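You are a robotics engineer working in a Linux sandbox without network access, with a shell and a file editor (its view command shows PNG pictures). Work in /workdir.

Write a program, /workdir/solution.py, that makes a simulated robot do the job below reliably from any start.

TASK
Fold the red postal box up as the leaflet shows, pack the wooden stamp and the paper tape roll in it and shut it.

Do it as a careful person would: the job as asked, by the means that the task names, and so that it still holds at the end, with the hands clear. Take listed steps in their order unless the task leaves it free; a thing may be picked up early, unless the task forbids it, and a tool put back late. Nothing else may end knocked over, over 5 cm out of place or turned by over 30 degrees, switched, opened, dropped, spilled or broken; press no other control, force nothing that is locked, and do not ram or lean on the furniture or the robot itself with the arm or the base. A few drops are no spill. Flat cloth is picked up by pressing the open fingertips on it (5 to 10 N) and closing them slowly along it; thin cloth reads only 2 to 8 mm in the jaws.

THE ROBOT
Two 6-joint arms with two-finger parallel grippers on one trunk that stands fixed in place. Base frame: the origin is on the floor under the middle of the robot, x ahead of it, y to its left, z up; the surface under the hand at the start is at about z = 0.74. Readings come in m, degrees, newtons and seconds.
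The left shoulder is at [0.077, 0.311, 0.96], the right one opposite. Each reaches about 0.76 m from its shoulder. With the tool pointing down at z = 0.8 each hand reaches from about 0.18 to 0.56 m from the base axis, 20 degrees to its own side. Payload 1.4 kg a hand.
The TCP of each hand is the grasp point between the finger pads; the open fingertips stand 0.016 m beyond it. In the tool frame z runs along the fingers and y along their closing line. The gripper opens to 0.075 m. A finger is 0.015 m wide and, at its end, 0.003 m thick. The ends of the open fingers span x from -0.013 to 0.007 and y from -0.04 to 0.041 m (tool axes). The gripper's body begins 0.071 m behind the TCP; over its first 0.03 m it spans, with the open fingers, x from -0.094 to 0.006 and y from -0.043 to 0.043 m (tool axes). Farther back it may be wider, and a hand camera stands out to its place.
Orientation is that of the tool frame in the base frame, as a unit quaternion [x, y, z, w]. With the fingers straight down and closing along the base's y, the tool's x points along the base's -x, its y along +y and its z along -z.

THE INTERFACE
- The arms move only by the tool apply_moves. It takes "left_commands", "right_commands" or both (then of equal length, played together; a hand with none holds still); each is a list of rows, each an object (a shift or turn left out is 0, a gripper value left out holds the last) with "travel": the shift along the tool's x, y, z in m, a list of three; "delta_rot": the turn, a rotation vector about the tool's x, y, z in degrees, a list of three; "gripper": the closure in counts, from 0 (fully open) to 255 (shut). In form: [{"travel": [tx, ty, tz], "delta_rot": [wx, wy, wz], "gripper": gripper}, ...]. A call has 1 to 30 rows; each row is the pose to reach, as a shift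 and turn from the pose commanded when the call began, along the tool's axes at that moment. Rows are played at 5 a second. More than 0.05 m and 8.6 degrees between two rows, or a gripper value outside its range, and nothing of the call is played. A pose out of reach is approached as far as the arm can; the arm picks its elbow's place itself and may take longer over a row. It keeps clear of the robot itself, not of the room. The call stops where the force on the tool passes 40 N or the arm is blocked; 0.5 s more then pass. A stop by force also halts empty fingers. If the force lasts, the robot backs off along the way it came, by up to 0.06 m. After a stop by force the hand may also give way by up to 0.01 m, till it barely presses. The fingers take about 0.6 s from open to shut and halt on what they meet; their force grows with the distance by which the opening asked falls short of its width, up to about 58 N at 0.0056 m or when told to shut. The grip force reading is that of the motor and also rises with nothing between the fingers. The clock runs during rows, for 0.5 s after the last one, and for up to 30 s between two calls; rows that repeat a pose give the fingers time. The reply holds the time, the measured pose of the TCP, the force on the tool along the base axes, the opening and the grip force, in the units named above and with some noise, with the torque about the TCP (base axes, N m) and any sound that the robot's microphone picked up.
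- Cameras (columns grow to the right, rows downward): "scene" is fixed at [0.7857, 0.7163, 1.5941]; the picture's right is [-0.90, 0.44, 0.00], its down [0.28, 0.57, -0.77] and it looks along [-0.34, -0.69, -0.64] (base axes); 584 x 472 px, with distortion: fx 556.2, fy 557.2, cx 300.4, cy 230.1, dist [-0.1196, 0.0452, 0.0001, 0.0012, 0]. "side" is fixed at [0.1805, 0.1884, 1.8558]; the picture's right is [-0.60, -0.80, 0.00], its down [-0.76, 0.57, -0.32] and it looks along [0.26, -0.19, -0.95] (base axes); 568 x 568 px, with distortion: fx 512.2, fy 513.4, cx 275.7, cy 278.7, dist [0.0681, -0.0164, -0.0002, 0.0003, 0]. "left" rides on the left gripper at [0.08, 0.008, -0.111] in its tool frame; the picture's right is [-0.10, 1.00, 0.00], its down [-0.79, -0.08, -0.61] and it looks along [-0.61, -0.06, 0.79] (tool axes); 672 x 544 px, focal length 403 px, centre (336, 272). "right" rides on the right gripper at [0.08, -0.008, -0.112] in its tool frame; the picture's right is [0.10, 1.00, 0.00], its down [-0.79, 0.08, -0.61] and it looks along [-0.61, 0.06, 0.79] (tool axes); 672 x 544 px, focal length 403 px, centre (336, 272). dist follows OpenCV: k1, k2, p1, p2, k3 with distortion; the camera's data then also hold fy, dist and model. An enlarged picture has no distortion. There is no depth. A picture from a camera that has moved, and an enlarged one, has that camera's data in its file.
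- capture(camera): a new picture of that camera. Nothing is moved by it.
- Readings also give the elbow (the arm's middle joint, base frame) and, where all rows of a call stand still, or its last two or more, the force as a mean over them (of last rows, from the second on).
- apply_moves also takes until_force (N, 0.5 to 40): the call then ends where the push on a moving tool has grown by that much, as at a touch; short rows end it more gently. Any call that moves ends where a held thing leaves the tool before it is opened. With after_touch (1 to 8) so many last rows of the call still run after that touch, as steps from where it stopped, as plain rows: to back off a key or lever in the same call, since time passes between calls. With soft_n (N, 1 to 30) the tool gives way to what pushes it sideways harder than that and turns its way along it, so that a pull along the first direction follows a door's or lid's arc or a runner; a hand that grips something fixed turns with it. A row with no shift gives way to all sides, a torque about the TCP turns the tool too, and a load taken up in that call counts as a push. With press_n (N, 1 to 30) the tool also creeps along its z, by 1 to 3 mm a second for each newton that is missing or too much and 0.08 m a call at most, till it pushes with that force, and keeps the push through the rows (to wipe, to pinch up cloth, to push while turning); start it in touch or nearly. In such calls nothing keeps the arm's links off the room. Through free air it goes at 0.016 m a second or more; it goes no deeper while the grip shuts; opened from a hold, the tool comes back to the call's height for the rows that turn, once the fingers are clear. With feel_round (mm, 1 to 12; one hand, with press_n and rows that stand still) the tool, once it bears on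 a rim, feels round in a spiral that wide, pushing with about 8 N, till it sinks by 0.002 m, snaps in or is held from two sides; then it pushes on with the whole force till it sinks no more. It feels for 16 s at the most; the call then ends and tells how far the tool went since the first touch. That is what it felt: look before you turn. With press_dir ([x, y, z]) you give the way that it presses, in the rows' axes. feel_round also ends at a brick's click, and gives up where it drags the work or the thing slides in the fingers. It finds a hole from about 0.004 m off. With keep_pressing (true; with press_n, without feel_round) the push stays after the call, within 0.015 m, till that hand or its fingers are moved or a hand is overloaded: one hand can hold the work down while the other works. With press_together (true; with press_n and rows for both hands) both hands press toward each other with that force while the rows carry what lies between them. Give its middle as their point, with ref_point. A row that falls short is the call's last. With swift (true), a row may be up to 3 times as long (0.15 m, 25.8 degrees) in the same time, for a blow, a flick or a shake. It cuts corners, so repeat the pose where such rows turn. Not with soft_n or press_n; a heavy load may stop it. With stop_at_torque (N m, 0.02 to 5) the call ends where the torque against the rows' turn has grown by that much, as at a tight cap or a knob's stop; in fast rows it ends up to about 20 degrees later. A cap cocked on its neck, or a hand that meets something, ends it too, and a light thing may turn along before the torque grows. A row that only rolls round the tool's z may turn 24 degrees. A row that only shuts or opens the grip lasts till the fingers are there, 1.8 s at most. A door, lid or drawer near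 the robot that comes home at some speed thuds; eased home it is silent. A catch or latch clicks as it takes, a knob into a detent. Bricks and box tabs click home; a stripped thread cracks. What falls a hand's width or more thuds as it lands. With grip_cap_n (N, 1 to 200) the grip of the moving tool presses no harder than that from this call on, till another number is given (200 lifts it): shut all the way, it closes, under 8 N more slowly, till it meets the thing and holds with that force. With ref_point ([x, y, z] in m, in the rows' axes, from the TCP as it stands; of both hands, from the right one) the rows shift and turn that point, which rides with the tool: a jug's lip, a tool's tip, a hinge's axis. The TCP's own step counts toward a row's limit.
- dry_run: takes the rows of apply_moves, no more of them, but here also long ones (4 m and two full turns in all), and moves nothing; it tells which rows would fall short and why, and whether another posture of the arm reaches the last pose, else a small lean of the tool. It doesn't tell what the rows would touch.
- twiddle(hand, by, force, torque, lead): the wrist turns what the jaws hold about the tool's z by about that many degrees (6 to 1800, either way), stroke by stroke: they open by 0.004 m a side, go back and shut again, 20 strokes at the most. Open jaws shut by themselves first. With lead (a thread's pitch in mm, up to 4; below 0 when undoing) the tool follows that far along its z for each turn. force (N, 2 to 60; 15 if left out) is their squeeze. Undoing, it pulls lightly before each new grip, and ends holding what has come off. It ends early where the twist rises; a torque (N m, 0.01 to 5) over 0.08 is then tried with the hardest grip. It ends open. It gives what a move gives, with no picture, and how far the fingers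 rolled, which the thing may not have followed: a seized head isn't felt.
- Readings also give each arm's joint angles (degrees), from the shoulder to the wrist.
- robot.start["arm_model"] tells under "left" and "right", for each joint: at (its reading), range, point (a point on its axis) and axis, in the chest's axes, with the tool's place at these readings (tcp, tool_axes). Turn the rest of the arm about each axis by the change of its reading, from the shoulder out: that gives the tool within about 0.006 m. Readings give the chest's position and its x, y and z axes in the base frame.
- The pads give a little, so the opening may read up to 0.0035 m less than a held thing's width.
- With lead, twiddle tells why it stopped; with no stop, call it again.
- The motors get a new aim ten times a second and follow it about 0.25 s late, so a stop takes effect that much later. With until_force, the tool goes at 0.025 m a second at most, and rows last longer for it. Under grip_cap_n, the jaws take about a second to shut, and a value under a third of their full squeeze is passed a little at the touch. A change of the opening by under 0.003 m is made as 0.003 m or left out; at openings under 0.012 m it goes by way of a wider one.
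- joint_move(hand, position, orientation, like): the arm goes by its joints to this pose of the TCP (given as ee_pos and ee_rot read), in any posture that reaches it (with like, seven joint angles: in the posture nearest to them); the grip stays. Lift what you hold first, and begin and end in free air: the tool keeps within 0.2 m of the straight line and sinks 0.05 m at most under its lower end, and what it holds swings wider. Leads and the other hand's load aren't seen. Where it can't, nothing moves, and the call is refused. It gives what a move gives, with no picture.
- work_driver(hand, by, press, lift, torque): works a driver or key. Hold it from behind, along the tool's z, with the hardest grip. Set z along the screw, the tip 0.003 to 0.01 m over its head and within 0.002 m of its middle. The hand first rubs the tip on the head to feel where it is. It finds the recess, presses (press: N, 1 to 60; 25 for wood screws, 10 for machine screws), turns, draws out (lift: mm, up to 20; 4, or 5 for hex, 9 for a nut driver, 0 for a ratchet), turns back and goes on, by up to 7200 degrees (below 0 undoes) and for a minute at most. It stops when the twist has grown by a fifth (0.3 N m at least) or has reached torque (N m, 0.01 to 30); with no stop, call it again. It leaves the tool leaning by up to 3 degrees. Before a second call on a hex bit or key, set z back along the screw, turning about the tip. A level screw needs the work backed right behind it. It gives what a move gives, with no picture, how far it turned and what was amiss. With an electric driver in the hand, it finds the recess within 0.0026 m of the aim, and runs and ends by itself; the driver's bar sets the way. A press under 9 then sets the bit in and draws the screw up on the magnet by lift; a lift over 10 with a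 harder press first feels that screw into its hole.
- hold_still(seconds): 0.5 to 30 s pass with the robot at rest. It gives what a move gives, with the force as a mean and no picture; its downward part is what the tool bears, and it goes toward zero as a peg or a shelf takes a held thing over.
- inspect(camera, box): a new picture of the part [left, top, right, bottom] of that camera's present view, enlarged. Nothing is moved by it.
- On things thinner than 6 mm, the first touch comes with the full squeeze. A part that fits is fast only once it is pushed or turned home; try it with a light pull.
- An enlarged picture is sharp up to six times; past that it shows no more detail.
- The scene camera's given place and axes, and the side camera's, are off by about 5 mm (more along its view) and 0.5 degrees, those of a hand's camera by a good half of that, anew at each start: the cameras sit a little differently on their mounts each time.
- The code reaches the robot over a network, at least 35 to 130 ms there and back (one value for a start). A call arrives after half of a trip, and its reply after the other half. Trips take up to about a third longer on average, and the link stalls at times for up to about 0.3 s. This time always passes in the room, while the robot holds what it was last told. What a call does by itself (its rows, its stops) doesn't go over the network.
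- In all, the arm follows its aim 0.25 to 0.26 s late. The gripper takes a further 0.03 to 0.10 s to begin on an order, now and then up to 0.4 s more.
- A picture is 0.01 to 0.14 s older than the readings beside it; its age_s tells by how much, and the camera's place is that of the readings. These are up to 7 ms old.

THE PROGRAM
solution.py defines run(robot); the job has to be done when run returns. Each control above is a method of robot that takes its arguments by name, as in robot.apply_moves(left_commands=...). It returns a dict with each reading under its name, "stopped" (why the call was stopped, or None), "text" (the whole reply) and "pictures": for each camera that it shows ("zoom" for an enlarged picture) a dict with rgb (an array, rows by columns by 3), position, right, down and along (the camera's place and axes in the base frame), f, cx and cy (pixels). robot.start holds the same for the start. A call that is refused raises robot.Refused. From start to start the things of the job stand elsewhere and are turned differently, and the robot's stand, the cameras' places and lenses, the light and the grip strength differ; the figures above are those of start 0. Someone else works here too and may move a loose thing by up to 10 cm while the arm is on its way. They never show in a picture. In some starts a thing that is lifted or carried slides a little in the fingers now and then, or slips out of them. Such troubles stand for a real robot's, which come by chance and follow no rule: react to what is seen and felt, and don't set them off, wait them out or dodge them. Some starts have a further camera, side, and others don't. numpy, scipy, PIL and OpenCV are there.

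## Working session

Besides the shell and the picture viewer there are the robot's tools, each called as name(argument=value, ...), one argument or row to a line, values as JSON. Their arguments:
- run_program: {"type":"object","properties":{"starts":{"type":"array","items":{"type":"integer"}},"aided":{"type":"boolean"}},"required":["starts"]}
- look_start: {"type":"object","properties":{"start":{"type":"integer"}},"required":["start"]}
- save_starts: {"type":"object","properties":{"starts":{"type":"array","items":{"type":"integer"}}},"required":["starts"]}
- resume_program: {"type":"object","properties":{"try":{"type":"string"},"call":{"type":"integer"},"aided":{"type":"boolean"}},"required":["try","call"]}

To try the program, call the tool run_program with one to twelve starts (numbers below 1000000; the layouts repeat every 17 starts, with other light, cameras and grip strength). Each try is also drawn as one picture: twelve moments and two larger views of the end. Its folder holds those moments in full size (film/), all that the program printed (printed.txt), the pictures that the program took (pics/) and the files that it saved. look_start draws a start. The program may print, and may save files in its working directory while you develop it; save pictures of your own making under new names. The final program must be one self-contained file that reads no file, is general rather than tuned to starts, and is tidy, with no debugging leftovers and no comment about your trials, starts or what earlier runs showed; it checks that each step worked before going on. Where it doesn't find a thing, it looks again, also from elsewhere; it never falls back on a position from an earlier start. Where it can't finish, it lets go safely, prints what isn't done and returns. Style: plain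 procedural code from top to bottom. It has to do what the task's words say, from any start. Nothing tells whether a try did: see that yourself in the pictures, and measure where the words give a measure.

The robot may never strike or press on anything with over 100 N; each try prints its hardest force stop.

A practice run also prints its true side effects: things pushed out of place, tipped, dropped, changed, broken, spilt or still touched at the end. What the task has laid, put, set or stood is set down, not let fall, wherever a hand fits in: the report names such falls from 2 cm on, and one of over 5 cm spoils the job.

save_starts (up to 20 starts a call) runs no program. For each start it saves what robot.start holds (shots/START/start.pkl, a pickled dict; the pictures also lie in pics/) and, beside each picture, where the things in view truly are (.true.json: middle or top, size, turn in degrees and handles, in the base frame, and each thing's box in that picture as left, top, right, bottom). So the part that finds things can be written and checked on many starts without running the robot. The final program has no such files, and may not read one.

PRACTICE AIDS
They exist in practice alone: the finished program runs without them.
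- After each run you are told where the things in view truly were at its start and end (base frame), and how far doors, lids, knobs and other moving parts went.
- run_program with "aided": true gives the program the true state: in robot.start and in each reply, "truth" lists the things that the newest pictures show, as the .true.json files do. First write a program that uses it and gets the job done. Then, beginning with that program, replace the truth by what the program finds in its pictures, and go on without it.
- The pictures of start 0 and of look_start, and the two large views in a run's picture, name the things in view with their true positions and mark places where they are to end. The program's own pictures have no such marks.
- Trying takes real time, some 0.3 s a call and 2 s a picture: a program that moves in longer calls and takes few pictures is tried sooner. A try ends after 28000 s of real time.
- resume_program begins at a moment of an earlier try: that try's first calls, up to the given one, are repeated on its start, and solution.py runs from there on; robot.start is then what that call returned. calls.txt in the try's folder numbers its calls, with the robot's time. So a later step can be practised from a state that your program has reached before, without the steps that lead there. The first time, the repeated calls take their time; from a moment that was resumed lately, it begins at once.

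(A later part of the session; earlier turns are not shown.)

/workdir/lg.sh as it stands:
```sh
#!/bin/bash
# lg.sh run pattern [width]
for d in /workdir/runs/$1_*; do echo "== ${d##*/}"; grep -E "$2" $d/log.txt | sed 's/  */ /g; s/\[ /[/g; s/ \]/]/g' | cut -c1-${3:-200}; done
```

run_program(
  starts=[19,20,22,23,24,25,27,28],
  aided=true,
)

```text
start 19: the program ran to its end; ended at 664 s after 346 calls; force stops 0; side effects: none; picture: runs/055_start19/film.png
truly, at the start (base frame, m): red postal box middle [0.414, 0.011, 0.741], turned -77.0 degrees; wooden stamp middle [0.42, 0.211, 0.749], turned -16.0 degrees; red postal box inside top [0.416, 0.012, 0.743], turned -77.0 degrees; paper tape roll middle [0.343, -0.265, 0.749], turned 68.0 degrees; red postal box right front ear middle [0.346, -0.113, 0.741], turned to -0.0 degrees (shut 90.0, open 0.0); red postal box left front ear middle [0.298, 0.092, 0.741], turned to -0.0 degrees (shut 90.0, open 0.0); red postal box left side middle [0.39, 0.114, 0.741], turned to -0.0 degrees (shut 90.0, open 0.0); red postal box wall top middle [0.297, -0.016, 0.741], turned to -0.0 degrees (shut 90.0, open 0.0); red postal box inner wall middle [0.271, -0.022, 0.741], turned to 0.0 degrees (shut 90.0, open 0.0); red postal box front wall middle [0.324, -0.01, 0.741], turned to -0.0 degrees (shut 90.0, open 0.0); red postal box right side middle [0.439, -0.092, 0.741], turned to -0.0 degrees (shut 90.0, open 0.0); red postal box left back ear middle [0.481, 0.135, 0.741], turned to 0.0 degrees (shut 90.0, open 0.0); red postal box back wall middle [0.505, 0.033, 0.741], turned to -0.0 degrees (shut 90.0, open 0.0); red postal box right back ear middle [0.529, -0.07, 0.741], turned to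 0.0 degrees (shut 90.0, open 0.0); red postal box left lid wing middle [0.572, 0.146, 0.741], turned to 0.0 degrees (shut 90.0, open 0.0); red postal box lid middle [0.591, 0.053, 0.741], turned to 0.0 degrees (shut 90.0, open 0.0)
truly, at the end (base frame, m): red postal box middle [0.328, 0.002, 0.741], turned -91.0 degrees; wooden stamp middle [0.337, 0.034, 0.752], turned -45.0 degrees; red postal box inside top [0.33, 0.002, 0.743], turned -91.0 degrees; paper tape roll middle [0.332, -0.034, 0.752], turned 104.0 degrees; red postal box left lid wing middle [0.334, 0.079, 0.768], turned to 89.8 degrees (shut 90.0, open 0.0); red postal box left side middle [0.33, 0.084, 0.766], turned to 89.7 degrees (shut 90.0, open 0.0); red postal box right lid wing middle [0.33, -0.076, 0.768], turned to 87.8 degrees (shut 90.0, open 0.0); red postal box right side middle [0.326, -0.079, 0.766], turned to 89.7 degrees (shut 90.0, open 0.0); red postal box left back ear middle [0.395, 0.055, 0.766], turned to 89.5 degrees (shut 90.0, open 0.0); red postal box left front ear middle [0.263, 0.056, 0.766], turned to 89.6 degrees (shut 90.0, open 0.0); red postal box right back ear middle [0.392, -0.054, 0.766], turned to 89.5 degrees (shut 90.0, open 0.0); red postal box lid middle [0.334, 0.002, 0.786], turned to 94.8 degrees (shut 90.0, open 0.0); red postal box right front ear middle [0.261, -0.049, 0.766], turned to 89.6 degrees (shut 90.0, open 0.0); red postal box wall top middle [0.262, 0.004, 0.79], turned to 89.3 degrees (shut 90.0, open 0.0); red postal box inner wall middle [0.266, 0.004, 0.766], turned to 89.9 degrees (shut 90.0, open 0.0); red postal box lid flap middle [0.27, 0.004, 0.763], turned to 85.0 degrees (shut 90.0, open 0.0)
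truly, parts that move: red postal box right front ear turns from 90 (shut) to 0 (open) degrees: -0 at the start, -28 to 154.6 on the way, 89.6 at the end; red postal box left front ear turns from 90 (shut) to 0 (open) degrees: -0 at the start, -19.1 to 150.9 on the way, 89.6 at the end; red postal box left side turns from 90 (shut) to 0 (open) degrees: -0 at the start, -0.1 to 143 on the way, 89.7 at the end; red postal box wall top turns from 90 (shut) to 0 (open) degrees: -0 at the start, -0 to 98.4 on the way, 89.3 at the end; red postal box inner wall turns from 90 (shut) to 0 (open) degrees: 0 at the start, 0 to 109.9 on the way, 89.9 at the end; red postal box front wall turns from 90 (shut) to 0 (open) degrees: -0 at the start, -0 to 90.6 on the way, 89.4 at the end; red postal box right side turns from 90 (shut) to 0 (open) degrees: -0 at the start, -0.1 to 146.8 on the way, 89.7 at the end; red postal box left back ear turns from 90 (shut) to 0 (open) degrees: 0 at the start, -19 to 155.2 on the way, 89.5 at the end

start 20: the program ran to its end; ended at 716 s after 378 calls; force stops 0; side effects: none; picture: runs/055_start20/film.png
truly, at the start (base frame, m): red postal box middle [0.332, 0.022, 0.741], turned -101.0 degrees; wooden stamp middle [0.303, 0.279, 0.749], turned 3.0 degrees; red postal box inside top [0.334, 0.021, 0.743], turned -101.0 degrees; paper tape roll middle [0.363, -0.186, 0.749], turned 117.0 degrees; red postal box left side middle [0.353, 0.125, 0.741], turned to -0.0 degrees (shut 90.0, open 0.0); red postal box left front ear middle [0.259, 0.144, 0.741], turned to -0.0 degrees (shut 90.0, open 0.0); red postal box left back ear middle [0.444, 0.107, 0.741], turned to 0.0 degrees (shut 90.0, open 0.0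); red postal box front wall middle [0.241, 0.04, 0.741], turned to -0.0 degrees (shut 90.0, open 0.0); red postal box wall top middle [0.214, 0.045, 0.741], turned to -0.0 degrees (shut 90.0, open 0.0); red postal box back wall middle [0.424, 0.004, 0.741], turned to -0.0 degrees (shut 90.0, open 0.0); red postal box inner wall middle [0.187, 0.05, 0.741], turned to 0.0 degrees (shut 90.0, open 0.0); red postal box left lid wing middle [0.531, 0.079, 0.741], turned to 0.0 degrees (shut 90.0, open 0.0); red postal box lid middle [0.51, -0.013, 0.741], turned to 0.0 degrees (shut 90.0, open 0.0); red postal box right side middle [0.312, -0.082, 0.741], turned to -0.0 degrees (shut 90.0, open 0.0); red postal box right front ear middle [0.218, -0.063, 0.741], turned to -0.0 degrees (shut 90.0, open 0.0); red postal box right back ear middle [0.403, -0.1, 0.741], turned to 0.0 degrees (shut 90.0, open 0.0)
truly, at the end (base frame, m): red postal box middle [0.33, 0.003, 0.741], turned -90.0 degrees; wooden stamp middle [0.335, 0.037, 0.752], turned -46.0 degrees; red postal box inside top [0.332, 0.003, 0.743], turned -90.0 degrees; paper tape roll middle [0.335, -0.033, 0.752], turned 140.0 degrees; red postal box left lid wing middle [0.335, 0.08, 0.768], turned to 89.6 degrees (shut 90.0, open 0.0); red postal box left side middle [0.331, 0.084, 0.766], turned to 89.7 degrees (shut 90.0, open 0.0); red postal box right lid wing middle [0.334, -0.075, 0.768], turned to 87.8 degrees (shut 90.0, open 0.0); red postal box right side middle [0.33, -0.079, 0.766], turned to 89.7 degrees (shut 90.0, open 0.0); red postal box left back ear middle [0.397, 0.057, 0.766], turned to 89.5 degrees (shut 90.0, open 0.0); red postal box left front ear middle [0.265, 0.056, 0.766],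 turned to 89.6 degrees (shut 90.0, open 0.0); red postal box right back ear middle [0.396, -0.052, 0.766], turned to 89.5 degrees (shut 90.0, open 0.0); red postal box lid middle [0.337, 0.003, 0.786], turned to 94.6 degrees (shut 90.0, open 0.0); red postal box right front ear middle [0.264, -0.049, 0.766], turned to 89.6 degrees (shut 90.0, open 0.0); red postal box wall top middle [0.264, 0.003, 0.79], turned to 88.2 degrees (shut 90.0, open 0.0); red postal box back wall middle [0.4, 0.002, 0.766], turned to 88.3 degrees (shut 90.0, open 0.0); red postal box inner wall middle [0.268, 0.003, 0.766], turned to 91.0 degrees (shut 90.0, open 0.0)
truly, parts that move: red postal box left side turns from 90 (shut) to 0 (open) degrees: -0 at the start, -0 to 145.1 on the way, 89.7 at the end; red postal box left front ear turns from 90 (shut) to 0 (open) degrees: -0 at the start, -24.9 to 154 on the way, 89.6 at the end; red postal box left back ear turns from 90 (shut) to 0 (open) degrees: 0 at the start, -24.9 to 154.5 on the way, 89.5 at the end; red postal box front wall turns from 90 (shut) to 0 (open) degrees: -0 at the start, -0 to 90.6 on the way, 89.4 at the end; red postal box wall top turns from 90 (shut) to 0 (open) degrees: -0 at the start, -0 to 98.3 on the way, 88.2 at the end; red postal box back wall turns from 90 (shut) to 0 (open) degrees: -0 at the start, -1.1 to 90.5 on the way, 88.3 at the end; red postal box inner wall turns from 90 (shut) to 0 (open) degrees: 0 at the start, 0 to 110.6 on the way, 91 at the end; red postal box left lid wing turns from 90 (shut) to 0 (open) degrees: 0 at the start, 0 to 151.3 on the way, 89.6 at the end

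start 22: the program ran to its end; ended at 873 s after 473 calls; force stops 2, the hardest at 40 N; side effects: none; picture: runs/055_start22/film.png
truly, at the start (base frame, m): red postal box middle [0.375, -0.004, 0.741], turned -80.0 degrees; wooden stamp middle [0.376, 0.194, 0.749], turned -7.0 degrees; red postal box inside top [0.376, -0.004, 0.743], turned -80.0 degrees; paper tape roll middle [0.404, -0.221, 0.749], turned 83.0 degrees; red postal box right front ear middle [0.299, -0.124, 0.741], turned to -0.0 degrees (shut 90.0, open 0.0); red postal box right side middle [0.393, -0.108, 0.741], turned to -0.0 degrees (shut 90.0, open 0.0); red postal box front wall middle [0.283, -0.02, 0.741], turned to -0.0 degrees (shut 90.0, open 0.0); red postal box wall top middle [0.256, -0.025, 0.741], turned to -0.0 degrees (shut 90.0, open 0.0); red postal box inner wall middle [0.229, -0.029, 0.741], turned to 0.0 degrees (shut 90.0, open 0.0); red postal box right back ear middle [0.484, -0.092, 0.741], turned to 0.0 degrees (shut 90.0, open 0.0); red postal box left side middle [0.357, 0.1, 0.741], turned to -0.0 degrees (shut 90.0, open 0.0); red postal box left front ear middle [0.263, 0.084, 0.741], turned to -0.0 degrees (shut 90.0, open 0.0); red postal box back wall middle [0.467, 0.012, 0.741], turned to -0.0 degrees (shut 90.0, open 0.0); red postal box left back ear middle [0.448, 0.115, 0.741], turned to 0.0 degrees (shut 90.0, open 0.0); red postal box right lid wing middle [0.572, -0.067, 0.741], turned to 0.0 degrees (shut 90.0, open 0.0); red postal box lid middle [0.553, 0.027, 0.741], turned to 0.0 degrees (shut 90.0, open 0.0)
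truly, at the end (base frame, m): red postal box middle [0.209, -0.008, 0.741], turned -79.0 degrees; wooden stamp middle [0.216, 0.027, 0.752], turned -35.0 degrees; red postal box inside top [0.211, -0.008, 0.743], turned -79.0 degrees; paper tape roll middle [0.228, -0.041, 0.752], turned 122.0 degrees; red postal box lid flap middle [0.349, 0.02, 0.901], turned to 29.5 degrees (shut 90.0, open 0.0); red postal box left lid wing middle [0.306, 0.091, 0.827], turned to 86.4 degrees (shut 90.0, open 0.0); red postal box right lid wing middle [0.337, -0.062, 0.827], turned to 86.2 degrees (shut 90.0, open 0.0); red postal box lid middle [0.337, 0.018, 0.82], turned to 55.2 degrees (shut 90.0, open 0.0); red postal box left back ear middle [0.264, 0.059, 0.766], turned to 88.3 degrees (shut 90.0, open 0.0); red postal box right back ear middle [0.286, -0.048, 0.766], turned to 87.8 degrees (shut 90.0, open 0.0); red postal box right side middle [0.226, -0.088, 0.766], turned to 89.5 degrees (shut 90.0, open 0.0); red postal box left side middle [0.193, 0.072, 0.766], turned to 89.6 degrees (shut 90.0, open 0.0); red postal box back wall middle [0.299, 0.01, 0.75], turned to 20.0 degrees (shut 90.0, open 0.0); red postal box right front ear middle [0.155, -0.073, 0.766], turned to 89.6 degrees (shut 90.0, open 0.0); red postal box wall top middle [0.145, -0.021, 0.79], turned to 89.1 degrees (shut 90.0, open 0.0); red postal box left front ear middle [0.134, 0.03, 0.766], turned to 89.6 degrees (shut 90.0, open 0.0)
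truly, parts that move: red postal box right front ear turns from 90 (shut) to 0 (open) degrees: -0 at the start, -21.3 to 151.8 on the way, 89.6 at the end; red postal box right side turns from 90 (shut) to 0 (open) degrees: -0 at the start, -0.1 to 143.7 on the way, 89.5 at the end; red postal box front wall turns from 90 (shut) to 0 (open) degrees: -0 at the start, -0 to 90.7 on the way, 89.4 at the end; red postal box wall top turns from 90 (shut) to 0 (open) degrees: -0 at the start, -0 to 98.4 on the way, 89.1 at the end; red postal box inner wall turns from 90 (shut) to 0 (open) degrees: 0 at the start, 0 to 107.1 on the way, 90.1 at the end; red postal box right back ear turns from 90 (shut) to 0 (open) degrees: 0 at the start, -21.2 to 155.6 on the way, 87.8 at the end; red postal box left side turns from 90 (shut) to 0 (open) degrees: -0 at the start, -0.1 to 144.6 on the way, 89.6 at the end; red postal box left front ear turns from 90 (shut) to 0 (open) degrees: -0 at the start, -23.5 to 152.2 on the way, 89.6 at the end

start 23: the program ran to its end; ended at 725 s after 370 calls; force stops 0; side effects: none; picture: runs/055_start23/film.png
truly, at the start (base frame, m): red postal box middle [0.399, -0.035, 0.741], turned -74.0 degrees; wooden stamp middle [0.409, 0.202, 0.749], turned -27.0 degrees; red postal box inside top [0.4, -0.035, 0.743], turned -74.0 degrees; paper tape roll middle [0.395, -0.272, 0.749], turned 82.0 degrees; red postal box left side middle [0.369, 0.066, 0.741], turned to -0.0 degrees (shut 90.0, open 0.0); red postal box left front ear middle [0.278, 0.039, 0.741], turned to -0.0 degrees (shut 90.0, open 0.0); red postal box front wall middle [0.309, -0.061, 0.741], turned to -0.0 degrees (shut 90.0, open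 0.0); red postal box left back ear middle [0.458, 0.092, 0.741], turned to 0.0 degrees (shut 90.0, open 0.0); red postal box wall top middle [0.283, -0.069, 0.741], turned to -0.0 degrees (shut 90.0, open 0.0); red postal box inner wall middle [0.257, -0.077, 0.741], turned to -0.0 degrees (shut 90.0, open 0.0); red postal box back wall middle [0.488, -0.009, 0.741], turned to -0.0 degrees (shut 90.0, open 0.0); red postal box left lid wing middle [0.549, 0.108, 0.741], turned to 0.0 degrees (shut 90.0, open 0.0); red postal box right side middle [0.429, -0.136, 0.741], turned to -0.0 degrees (shut 90.0, open 0.0); red postal box right front ear middle [0.338, -0.163, 0.741], turned to -0.0 degrees (shut 90.0, open 0.0); red postal box lid middle [0.573, 0.016, 0.741], turned to -0.0 degrees (shut 90.0, open 0.0); red postal box right back ear middle [0.518, -0.11, 0.741], turned to 0.0 degrees (shut 90.0, open 0.0)
truly, at the end (base frame, m): red postal box middle [0.324, 0.004, 0.741], turned -90.0 degrees; wooden stamp middle [0.332, 0.036, 0.752], turned -44.0 degrees; red postal box inside top [0.326, 0.004, 0.743], turned -90.0 degrees; paper tape roll middle [0.329, -0.027, 0.752], turned 119.0 degrees; red postal box left lid wing middle [0.33, 0.081, 0.768], turned to 87.8 degrees (shut 90.0, open 0.0); red postal box left side middle [0.325, 0.085, 0.766], turned to 89.8 degrees (shut 90.0, open 0.0); red postal box right lid wing middle [0.328, -0.074, 0.768], turned to 87.8 degrees (shut 90.0, open 0.0); red postal box right side middle [0.323, -0.078, 0.766], turned to 89.8 degrees (shut 90.0, open 0.0); red postal box left back ear middle [0.39, 0.058, 0.766], turned to 89.4 degrees (shut 90.0, open 0.0); red postal box right back ear middle [0.389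, -0.052, 0.766], turned to 89.4 degrees (shut 90.0, open 0.0); red postal box left front ear middle [0.258, 0.057, 0.766], turned to 89.6 degrees (shut 90.0, open 0.0); red postal box right front ear middle [0.258, -0.048, 0.766], turned to 89.6 degrees (shut 90.0, open 0.0); red postal box lid middle [0.331, 0.004, 0.786], turned to 95.4 degrees (shut 90.0, open 0.0); red postal box wall top middle [0.258, 0.004, 0.79], turned to 89.8 degrees (shut 90.0, open 0.0); red postal box inner wall middle [0.262, 0.004, 0.766], turned to 89.3 degrees (shut 90.0, open 0.0); red postal box back wall middle [0.394, 0.003, 0.766], turned to 87.5 degrees (shut 90.0, open 0.0)
truly, parts that move: red postal box left side turns from 90 (shut) to 0 (open) degrees: -0 at the start, -0.1 to 147.2 on the way, 89.8 at the end; red postal box left front ear turns from 90 (shut) to 0 (open) degrees: -0 at the start, -30.1 to 153.6 on the way, 89.6 at the end; red postal box front wall turns from 90 (shut) to 0 (open) degrees: -0 at the start, -0 to 90.6 on the way, 89.4 at the end; red postal box left back ear turns from 90 (shut) to 0 (open) degrees: 0 at the start, -30 to 154.9 on the way, 89.4 at the end; red postal box wall top turns from 90 (shut) to 0 (open) degrees: -0 at the start, -0 to 98.4 on the way, 89.8 at the end; red postal box inner wall turns from 90 (shut) to 0 (open) degrees: -0 at the start, -0 to 107.3 on the way, 89.3 at the end; red postal box back wall turns from 90 (shut) to 0 (open) degrees: -0 at the start, -1.3 to 90.5 on the way, 87.5 at the end; red postal box left lid wing turns from 90 (shut) to 0 (open) degrees: 0 at the start, 0 to 143.2 on the way, 87.8 at the end

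start 24: the program ran to its end; ended at 887 s after 462 calls; force stops 1, the hardest at 40 N; side effects: none; picture: runs/055_start24/film.png
truly, at the start (base frame, m): red postal box middle [0.345, -0.131, 0.741], turned -74.0 degrees; wooden stamp middle [0.348, 0.16, 0.749], turned 21.0 degrees; red postal box inside top [0.347, -0.131, 0.743], turned -74.0 degrees; paper tape roll middle [0.344, -0.333, 0.749], turned 90.0 degrees; red postal box left side middle [0.316, -0.03, 0.741], turned to -0.0 degrees (shut 90.0, open 0.0); red postal box left front ear middle [0.225, -0.057, 0.741], turned to -0.0 degrees (shut 90.0, open 0.0); red postal box left back ear middle [0.405, -0.004, 0.741], turned to 0.0 degrees (shut 90.0, open 0.0); red postal box front wall middle [0.256, -0.157, 0.741], turned to -0.0 degrees (shut 90.0, open 0.0); red postal box right front ear middle [0.284, -0.259, 0.741], turned to -0.0 degrees (shut 90.0, open 0.0); red postal box wall top middle [0.229, -0.165, 0.741], turned to -0.0 degrees (shut 90.0, open 0.0); red postal box right side middle [0.375, -0.233, 0.741], turned to -0.0 degrees (shut 90.0, open 0.0); red postal box back wall middle [0.435, -0.105, 0.741], turned to -0.0 degrees (shut 90.0, open 0.0); red postal box inner wall middle [0.203, -0.173, 0.741], turned to 0.0 degrees (shut 90.0, open 0.0); red postal box left lid wing middle [0.496, 0.011, 0.741], turned to 0.0 degrees (shut 90.0, open 0.0); red postal box right back ear middle [0.464, -0.207, 0.741], turned to 0.0 degrees (shut 90.0, open 0.0); red postal box lid middle [0.519, -0.081, 0.741], turned to 0.0 degrees (shut 90.0, open 0.0)
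truly, at the end (base frame, m): red postal box middle [0.204, -0.027, 0.741], turned -73.0 degrees; wooden stamp middle [0.206, 0.012, 0.752], turned -31.0 degrees; red postal box inside top [0.205, -0.027, 0.743], turned -73.0 degrees; paper tape roll middle [0.228, -0.049, 0.752], turned 153.0 degrees; red postal box lid flap middle [0.34, 0.014, 0.9], turned to 31.4 degrees (shut 90.0, open 0.0); red postal box left lid wing middle [0.291, 0.081, 0.827], turned to 85.4 degrees (shut 90.0, open 0.0); red postal box right lid wing middle [0.335, -0.068, 0.827], turned to 88.9 degrees (shut 90.0, open 0.0); red postal box lid middle [0.329, 0.01, 0.819], turned to 55.6 degrees (shut 90.0, open 0.0); red postal box right side middle [0.227, -0.106, 0.766], turned to 89.2 degrees (shut 90.0, open 0.0); red postal box right back ear middle [0.284, -0.06, 0.766], turned to 86.6 degrees (shut 90.0, open 0.0); red postal box left back ear middle [0.252, 0.045, 0.766], turned to 87.4 degrees (shut 90.0, open 0.0); red postal box right front ear middle [0.156, -0.097, 0.766], turned to 89.6 degrees (shut 90.0, open 0.0); red postal box left side middle [0.18, 0.051, 0.766], turned to 89.2 degrees (shut 90.0, open 0.0); red postal box wall top middle [0.14, -0.046, 0.79], turned to 89.2 degrees (shut 90.0, open 0.0); red postal box back wall middle [0.292, -0.001, 0.75], turned to 19.4 degrees (shut 90.0, open 0.0); red postal box inner wall middle [0.144, -0.045, 0.766], turned to 89.9 degrees (shut 90.0, open 0.0)
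truly, parts that move: red postal box left side turns from 90 (shut) to 0 (open) degrees: -0 at the start, -0.1 to 147.8 on the way, 89.2 at the end; red postal box left front ear turns from 90 (shut) to 0 (open) degrees: -0 at the start, -32.7 to 154.4 on the way, 89.6 at the end; red postal box left back ear turns from 90 (shut) to 0 (open) degrees: 0 at the start, -32.7 to 154.8 on the way, 87.4 at the end; red postal box front wall turns from 90 (shut) to 0 (open) degrees: -0 at the start, -0 to 90.6 on the way, 89.4 at the end; red postal box right front ear turns from 90 (shut) to 0 (open) degrees: -0 at the start, -30.4 to 154.3 on the way, 89.6 at the end; red postal box wall top turns from 90 (shut) to 0 (open) degrees: -0 at the start, -0 to 98.3 on the way, 89.2 at the end; red postal box right side turns from 90 (shut) to 0 (open) degrees: -0 at the start, -0.1 to 147.3 on the way, 89.2 at the end; red postal box back wall turns from 90 (shut) to 0 (open) degrees: -0 at the start, -1.1 to 90.5 on the way, 19.4 at the end

start 25: the program ran to its end; ended at 677 s after 347 calls; force stops 0; side effects: none; picture: runs/055_start25/film.png
truly, at the start (base frame, m): red postal box middle [0.364, -0.018, 0.741], turned -103.0 degrees; wooden stamp middle [0.376, 0.206, 0.749], turned -4.0 degrees; red postal box inside top [0.366, -0.018, 0.743], turned -103.0 degrees; paper tape roll middle [0.413, -0.249, 0.749], turned 94.0 degrees; red postal box right side middle [0.34, -0.12, 0.741], turned to -0.0 degrees (shut 90.0, open 0.0); red postal box right front ear middle [0.248, -0.099, 0.741], turned to -0.0 degrees (shut 90.0, open 0.0); red postal box right back ear middle [0.43, -0.141, 0.741], turned to 0.0 degrees (shut 90.0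, open 0.0); red postal box front wall middle [0.273, 0.004, 0.741], turned to -0.0 degrees (shut 90.0, open 0.0); red postal box wall top middle [0.247, 0.01, 0.741], turned to -0.0 degrees (shut 90.0, open 0.0); red postal box inner wall middle [0.22, 0.016, 0.741], turned to 0.0 degrees (shut 90.0, open 0.0); red postal box back wall middle [0.455, -0.039, 0.741], turned to -0.0 degrees (shut 90.0, open 0.0); red postal box right lid wing middle [0.522, -0.152, 0.741], turned to 0.0 degrees (shut 90.0, open 0.0); red postal box left side middle [0.388, 0.085, 0.741], turned to -0.0 degrees (shut 90.0, open 0.0); red postal box left front ear middle [0.296, 0.107, 0.741], turned to -0.0 degrees (shut 90.0, open 0.0); red postal box lid middle [0.541, -0.059, 0.741], turned to 0.0 degrees (shut 90.0, open 0.0); red postal box left back ear middle [0.479, 0.064, 0.741], turned to 0.0 degrees (shut 90.0, open 0.0)
truly, at the end (base frame, m): red postal box middle [0.332, 0.004, 0.741], turned -94.0 degrees; wooden stamp middle [0.34, 0.035, 0.752], turned -47.0 degrees; red postal box inside top [0.333, 0.004, 0.743], turned -94.0 degrees; paper tape roll middle [0.335, -0.032, 0.752], turned 126.0 degrees; red postal box left lid wing middle [0.342, 0.081, 0.768], turned to 88.5 degrees (shut 90.0, open 0.0); red postal box left side middle [0.337, 0.085, 0.766], turned to 89.8 degrees (shut 90.0, open 0.0); red postal box right lid wing middle [0.332, -0.073, 0.768], turned to 89.9 degrees (shut 90.0, open 0.0); red postal box right side middle [0.326, -0.078, 0.766], turned to 89.8 degrees (shut 90.0, open 0.0); red postal box left front ear middle [0.269, 0.06, 0.766], turned to 89.6 degrees (shut 90.0, open 0.0); red postal box right back ear middle [0.394, -0.055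, 0.766], turned to 89.5 degrees (shut 90.0, open 0.0); red postal box left back ear middle [0.401, 0.054, 0.766], turned to 89.5 degrees (shut 90.0, open 0.0); red postal box lid middle [0.339, 0.003, 0.786], turned to 95.4 degrees (shut 90.0, open 0.0); red postal box right front ear middle [0.263, -0.044, 0.766], turned to 89.6 degrees (shut 90.0, open 0.0); red postal box wall top middle [0.266, 0.008, 0.79], turned to 87.9 degrees (shut 90.0, open 0.0); red postal box inner wall middle [0.27, 0.008, 0.766], turned to 91.2 degrees (shut 90.0, open 0.0); red postal box lid flap middle [0.274, 0.008, 0.763], turned to 84.2 degrees (shut 90.0, open 0.0)
truly, parts that move: red postal box right side turns from 90 (shut) to 0 (open) degrees: -0 at the start, -0.1 to 146.5 on the way, 89.8 at the end; red postal box right front ear turns from 90 (shut) to 0 (open) degrees: -0 at the start, -27.9 to 154.2 on the way, 89.6 at the end; red postal box right back ear turns from 90 (shut) to 0 (open) degrees: 0 at the start, -27.9 to 153.2 on the way, 89.5 at the end; red postal box front wall turns from 90 (shut) to 0 (open) degrees: -0 at the start, -0 to 90.6 on the way, 89.4 at the end; red postal box wall top turns from 90 (shut) to 0 (open) degrees: -0 at the start, -0 to 98.4 on the way, 87.9 at the end; red postal box inner wall turns from 90 (shut) to 0 (open) degrees: 0 at the start, 0 to 108.9 on the way, 91.2 at the end; red postal box back wall turns from 90 (shut) to 0 (open) degrees: -0 at the start, -1.1 to 90.5 on the way, 87.5 at the end; red postal box right lid wing turns from 90 (shut) to 0 (open) degrees: 0 at the start, 0 to 152.3 on the way, 89.9 at the end

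start 27: the program ran to its end; ended at 827 s after 439 calls; force stops 0; side effects: none; picture: runs/055_start27/film.png
truly, at the start (base frame, m): red postal box middle [0.394, 0.025, 0.741], turned -73.0 degrees; wooden stamp middle [0.403, 0.278, 0.749], turned 21.0 degrees; red postal box inside top [0.396, 0.025, 0.743], turned -73.0 degrees; paper tape roll middle [0.442, -0.165, 0.749], turned 117.0 degrees; red postal box right front ear middle [0.335, -0.104, 0.741], turned to -0.0 degrees (shut 90.0, open 0.0); red postal box left side middle [0.363, 0.126, 0.741], turned to -0.0 degrees (shut 90.0, open 0.0); red postal box front wall middle [0.305, -0.003, 0.741], turned to -0.0 degrees (shut 90.0, open 0.0); red postal box wall top middle [0.279, -0.011, 0.741], turned to -0.0 degrees (shut 90.0, open 0.0); red postal box right side middle [0.425, -0.076, 0.741], turned to -0.0 degrees (shut 90.0, open 0.0); red postal box inner wall middle [0.253, -0.019, 0.741], turned to -0.0 degrees (shut 90.0, open 0.0); red postal box left back ear middle [0.452, 0.153, 0.741], turned to 0.0 degrees (shut 90.0, open 0.0); red postal box left front ear middle [0.272, 0.098, 0.741], turned to -0.0 degrees (shut 90.0, open 0.0); red postal box right back ear middle [0.514, -0.049, 0.741], turned to 0.0 degrees (shut 90.0, open 0.0); red postal box back wall middle [0.483, 0.052, 0.741], turned to -0.0 degrees (shut 90.0, open 0.0); red postal box left lid wing middle [0.542, 0.17, 0.741], turned to 0.0 degrees (shut 90.0, open 0.0); red postal box lid middle [0.567, 0.078, 0.741], turned to -0.0 degrees (shut 90.0, open 0.0)
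truly, at the end (base frame, m): red postal box middle [0.342, 0.016, 0.741], turned -88.0 degrees; wooden stamp middle [0.346, 0.048, 0.752], turned -41.0 degrees; red postal box inside top [0.343, 0.016, 0.743], turned -88.0 degrees; paper tape roll middle [0.348, -0.02, 0.752], turned 142.0 degrees; red postal box left lid wing middle [0.344, 0.094, 0.768], turned to 87.8 degrees (shut 90.0, open 0.0); red postal box left side middle [0.339, 0.098, 0.766], turned to 89.7 degrees (shut 90.0, open 0.0); red postal box right lid wing middle [0.349, -0.061, 0.768], turned to 87.8 degrees (shut 90.0, open 0.0); red postal box right side middle [0.344, -0.065, 0.766], turned to 89.7 degrees (shut 90.0, open 0.0); red postal box left front ear middle [0.274, 0.067, 0.766], turned to 89.6 degrees (shut 90.0, open 0.0); red postal box left back ear middle [0.406, 0.073, 0.766], turned to 89.5 degrees (shut 90.0, open 0.0); red postal box right back ear middle [0.409, -0.037, 0.766], turned to 89.5 degrees (shut 90.0, open 0.0); red postal box right front ear middle [0.277, -0.038, 0.766], turned to 89.6 degrees (shut 90.0, open 0.0); red postal box lid middle [0.348, 0.016, 0.786], turned to 94.8 degrees (shut 90.0, open 0.0); red postal box wall top middle [0.276, 0.014, 0.79], turned to 89.6 degrees (shut 90.0, open 0.0); red postal box inner wall middle [0.279, 0.014, 0.766], turned to 90.4 degrees (shut 90.0, open 0.0); red postal box lid flap middle [0.284, 0.015, 0.763], turned to 84.0 degrees (shut 90.0, open 0.0)
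truly, parts that move: red postal box right front ear turns from 90 (shut) to 0 (open) degrees: -0 at the start, -23.2 to 149.9 on the way, 89.6 at the end; red postal box left side turns from 90 (shut) to 0 (open) degrees: -0 at the start, -0.1 to 147.3 on the way, 89.7 at the end; red postal box front wall turns from 90 (shut) to 0 (open) degrees: -0 at the start, -0 to 90.6 on the way, 89.4 at the end; red postal box wall top turns from 90 (shut) to 0 (open) degrees: -0 at the start, -0 to 98.2 on the way, 89.6 at the end; red postal box right side turns from 90 (shut) to 0 (open) degrees: -0 at the start, -0.1 to 144.5 on the way, 89.7 at the end; red postal box inner wall turns from 90 (shut) to 0 (open) degrees: -0 at the start, -0 to 110.6 on the way, 90.4 at the end; red postal box left back ear turns from 90 (shut) to 0 (open) degrees: 0 at the start, -30.2 to 154.5 on the way, 89.5 at the end; red postal box left front ear turns from 90 (shut) to 0 (open) degrees: -0 at the start, -30.3 to 152.6 on the way, 89.6 at the end

start 28: the program ran to its end; ended at 486 s after 254 calls; force stops 0; side effects: none; picture: runs/055_start28/film.png
truly, at the start (base frame, m): red postal box middle [0.365, -0.066, 0.741], turned -98.0 degrees; wooden stamp middle [0.341, 0.121, 0.749], turned 8.0 degrees; red postal box inside top [0.367, -0.066, 0.743], turned -98.0 degrees; paper tape roll middle [0.344, -0.369, 0.749], turned 75.0 degrees; red postal box left front ear middle [0.286, 0.052, 0.741], turned to -0.0 degrees (shut 90.0, open 0.0); red postal box left side middle [0.38, 0.039, 0.741], turned to -0.0 degrees (shut 90.0, open 0.0); red postal box front wall middle [0.273, -0.053, 0.741], turned to -0.0 degrees (shut 90.0, open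 0.0); red postal box wall top middle [0.245, -0.049, 0.741], turned to -0.0 degrees (shut 90.0, open 0.0); red postal box left back ear middle [0.471, 0.026, 0.741], turned to 0.0 degrees (shut 90.0, open 0.0); red postal box inner wall middle [0.219, -0.046, 0.741], turned to 0.0 degrees (shut 90.0, open 0.0); red postal box back wall middle [0.457, -0.079, 0.741], turned to -0.0 degrees (shut 90.0, open 0.0); red postal box right front ear middle [0.256, -0.157, 0.741], turned to -0.0 degrees (shut 90.0, open 0.0); red postal box left lid wing middle [0.561, 0.002, 0.741], turned to 0.0 degrees (shut 90.0, open 0.0); red postal box right side middle [0.35, -0.171, 0.741], turned to -0.0 degrees (shut 90.0, open 0.0); red postal box lid middle [0.544, -0.091, 0.741], turned to 0.0 degrees (shut 90.0, open 0.0); red postal box right back ear middle [0.442, -0.183, 0.741], turned to 0.0 degrees (shut 90.0, open 0.0)
truly, at the end (base frame, m): red postal box middle [0.336, -0.004, 0.741], turned -89.0 degrees; wooden stamp middle [0.331, 0.217, 0.749], turned -17.0 degrees; red postal box inside top [0.337, -0.003, 0.743], turned -89.0 degrees; paper tape roll middle [0.344, -0.369, 0.749], turned 75.0 degrees; red postal box right side middle [0.337, -0.085, 0.766], turned to 89.0 degrees (shut 90.0, open 0.0); red postal box left side middle [0.334, 0.078, 0.766], turned to 89.0 degrees (shut 90.0, open 0.0); red postal box right front ear middle [0.27, -0.057, 0.766], turned to 89.6 degrees (shut 90.0, open 0.0); red postal box left back ear middle [0.402, 0.052, 0.766], turned to 87.8 degrees (shut 90.0, open 0.0); red postal box right back ear middle [0.404, -0.057, 0.766], turned to 86.7 degrees (shut 90.0, open 0.0); red postal box left front ear middle [0.269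, 0.048, 0.766], turned to 89.6 degrees (shut 90.0, open 0.0); red postal box left lid wing middle [0.505, 0.094, 0.795], turned to 0.1 degrees (shut 90.0, open 0.0); red postal box right lid wing middle [0.508, -0.096, 0.795], turned to 0.2 degrees (shut 90.0, open 0.0); red postal box wall top middle [0.27, -0.004, 0.79], turned to 89.2 degrees (shut 90.0, open 0.0); red postal box inner wall middle [0.273, -0.004, 0.766], turned to 90.0 degrees (shut 90.0, open 0.0); red postal box front wall middle [0.266, -0.005, 0.766], turned to 89.4 degrees (shut 90.0, open 0.0); red postal box back wall middle [0.426, -0.002, 0.753], turned to 28.1 degrees (shut 90.0, open 0.0)
truly, parts that move: red postal box left front ear turns from 90 (shut) to 0 (open) degrees: -0 at the start, -26.7 to 149.9 on the way, 89.6 at the end; red postal box left side turns from 90 (shut) to 0 (open) degrees: -0 at the start, -0.1 to 145.7 on the way, 89 at the end; red postal box front wall turns from 90 (shut) to 0 (open) degrees: -0 at the start, -0 to 90.6 on the way, 89.4 at the end; red postal box wall top turns from 90 (shut) to 0 (open) degrees: -0 at the start, -0 to 98 on the way, 89.2 at the end; red postal box left back ear turns from 90 (shut) to 0 (open) degrees: 0 at the start, -26.6 to 157.2 on the way, 87.8 at the end; red postal box inner wall turns from 90 (shut) to 0 (open) degrees: 0 at the start, 0 to 106.6 on the way, 90 at the end; red postal box back wall turns from 90 (shut) to 0 (open) degrees: -0 at the start, -3.1 to 69.4 on the way, 28.1 at the end; red postal box right front ear turns from 90 (shut) to 0 (open) degrees: -0 at the start, -32.2 to 153.2 on the way, 89.6 at the end
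```

```bash
cd /workdir; ./lg.sh 055 'FAILED|GAVE|STOPPED|MISS|KEY|LOOK (drag|shut|press|<)' 130 | grep -v 'left the tool' | grep -v 'click, click' | head -90
```

```text
== 055_start19
[35] LOOK drag t 55.7 225
[242] LOOK <lambda> t 479.7 1082
[265] LOOK <lambda> t 520.6 1119
[288] LOOK <lambda> t 561.1 1152
[346] LOOK shut t 663.5 1243
== 055_start20
[35] LOOK drag box=0.339,-0.012,-8,t0 t 56.2 210
[50] LOOK drag box=0.381,-0.005,1,t0 t 81 278
[265] LOOK <lambda> t 517.6 1191
[298] LOOK <lambda> t 573.6 1239
[320] LOOK <lambda> t 613 1270
[378] LOOK shut t 715.4 1367
== 055_start22
[37] LOOK drag box=0.411,-0.003,-5,t0 t 59.1 234
[52] LOOK drag box=0.402,-0.005,-1,t0 t 83.2 337
[271] LOOK <lambda> t 529 1113
[294] LOOK <lambda> t 570.1 1145
[328] LOOK <lambda> t 628.4 1192
[386] LOOK shut t 731.8 1313
[390] STOPPED stopped in row 2 (left hand): the force on the tool passed its limit at 40 N (the readings
[391] STOPPED stopped in row 2 (right hand): the force on the tool passed its limit at 40 N (the reading
[391] FAILED carry stopped in row 2 (right hand): the force on the tool passed its limit at 40 N (t
[426] LOOK shut t 805.3 1402
[429] KEY left hand out of reach, approached as fa row 1 (row 1: the arm would meet the robot's body; short by 0.006 m and 0.0 deg
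[430] KEY left hand out of reach, approached as fa row 1 (row 1: the arm would meet the robot's body; short by 0.018 m and 0.0 deg
[430] FAILED carry a hand fell short of its aim
[441] KEY right hand out of reach, approached as f row 3 (row 3: the arm would meet the robot's body; short by 0.026 m and 0.0 deg
[441] FAILED shut a hand fell short of its aim
[450] LOOK shut t 839.4 1434
[453] KEY left hand out of reach, approached as fa row 2 (row 2: the arm would meet the robot's body; short by 0.021 m and 0.0 deg
[453] FAILED carry a hand fell short of its aim
[464] KEY right hand out of reach, approached as f row 3 (row 3: the arm would meet the robot's body; short by 0.024 m and 0.0 deg
[464] FAILED shut a hand fell short of its aim
[473] LOOK shut t 872.8 1477
== 055_start23
[37] LOOK drag box=0.377,0.001,0,t0 t 60.4 208
[255] LOOK <lambda> t 516.7 1126
[289] LOOK <lambda> t 576.8 1175
[312] LOOK <lambda> t 619.5 1206
[370] LOOK shut t 724.6 1302
== 055_start24
[50] LOOK drag box=0.375,-0.007,2,t0 t 83.7 266
[256] LOOK <lambda> t 512.7 1209
[280] LOOK <lambda> t 554.9 1248
[303] LOOK <lambda> t 595.7 1285
[361] LOOK shut t 699.2 1383
[382] STOPPED stopped in row 7 (right hand): the force on the tool passed its limit at 40 N (the reading
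[383] STOPPED stopped in row 3 (left hand): the arm was blocked (hand on something outside); the command
[383] FAILED shut stopped in row 3 (left hand): the arm was blocked (hand on something outside); t
[392] LOOK shut box=0.282,0.000,-9,t0 lid=56 t 755 1457
[416] STOPPED stopped in row 7 (left hand): the arm was blocked (hand on something outside); the command
[416] FAILED shut stopped in row 7 (left hand): the arm was blocked (hand on something outside); t
[425] LOOK shut box=0.289,-0.029,4,t0 Rbackear=87 lid=56 Lbackear=88 t 816.4 1533
[462] LOOK shut t 887.2 1614
== 055_start25
[36] LOOK drag box=0.388,-0.005,-2,t0 t 59.1 221
[243] LOOK <lambda> t 491 1158
[266] LOOK <lambda> t 532 1193
[289] LOOK <lambda> t 573.4 1227
[347] LOOK shut t 676.9 1327
== 055_start27
[50] LOOK drag box=0.387,0.011,4,t0 t 80.7 265
[292] LOOK <lambda> t 565.4 1243
[323] LOOK <lambda> t 617.1 1287
[346] LOOK <lambda> t 659.6 1322
[369] LOOK <lambda> t 701.6 1359
[439] LOOK shut t 826.9 1523
== 055_start28
[51] LOOK drag box=0.387,-0.005,-1,t0 t 81.1 287
[243] MISS right 0.02152 [-1. 73. 29. 60. 41. 15.]
[243] FAILED <lambda> a pose is out of reach
[248] LOOK <lambda> t 482.6 1157
[248] MISS right 0.02152 [-1. 73. 29. 60. 41. 15.]
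[248] FAILED <lambda> a pose is out of reach
[253] LOOK <lambda> t 485.4 1161
[253] GAVE UP <lambda>
```

```bash
cd /workdir; ls; ls dev; wc -l dev/{kin,model,rig,ctl,seq,aided,off}.py; cat solution.py
```

```text
cals.pkl
cams.py
chk.py
dev
e1.py
e10.py
e11.py
e12.py
e13.py
e14.py
e15.py
e16.py
e17.py
e18.py
e19.py
e2.py
e20.py
e21.py
e3.py
e4.py
e5.py
e6.py
e7.py
e8.py
e9.py
last.sh
lg.sh
ll.sh
pics
piv.py
rect.py
runs
sheet.py
shots
show.py
solution.py
start0
top.py
v0.py
v1.py
__pycache__
aided.py
ctl.py
kin.py
model.py
off.py
rig.py
seq.py
seq_047.bak
seq_050.bak
seq_052.bak
  111 dev/kin.py
  192 dev/model.py
  127 dev/rig.py
  379 dev/ctl.py
  599 dev/seq.py
   99 dev/aided.py
  167 dev/off.py
 1674 total
import sys; sys.path.insert(0,'/workdir/dev')
from aided import *
def run(robot):
    chain(robot)
```

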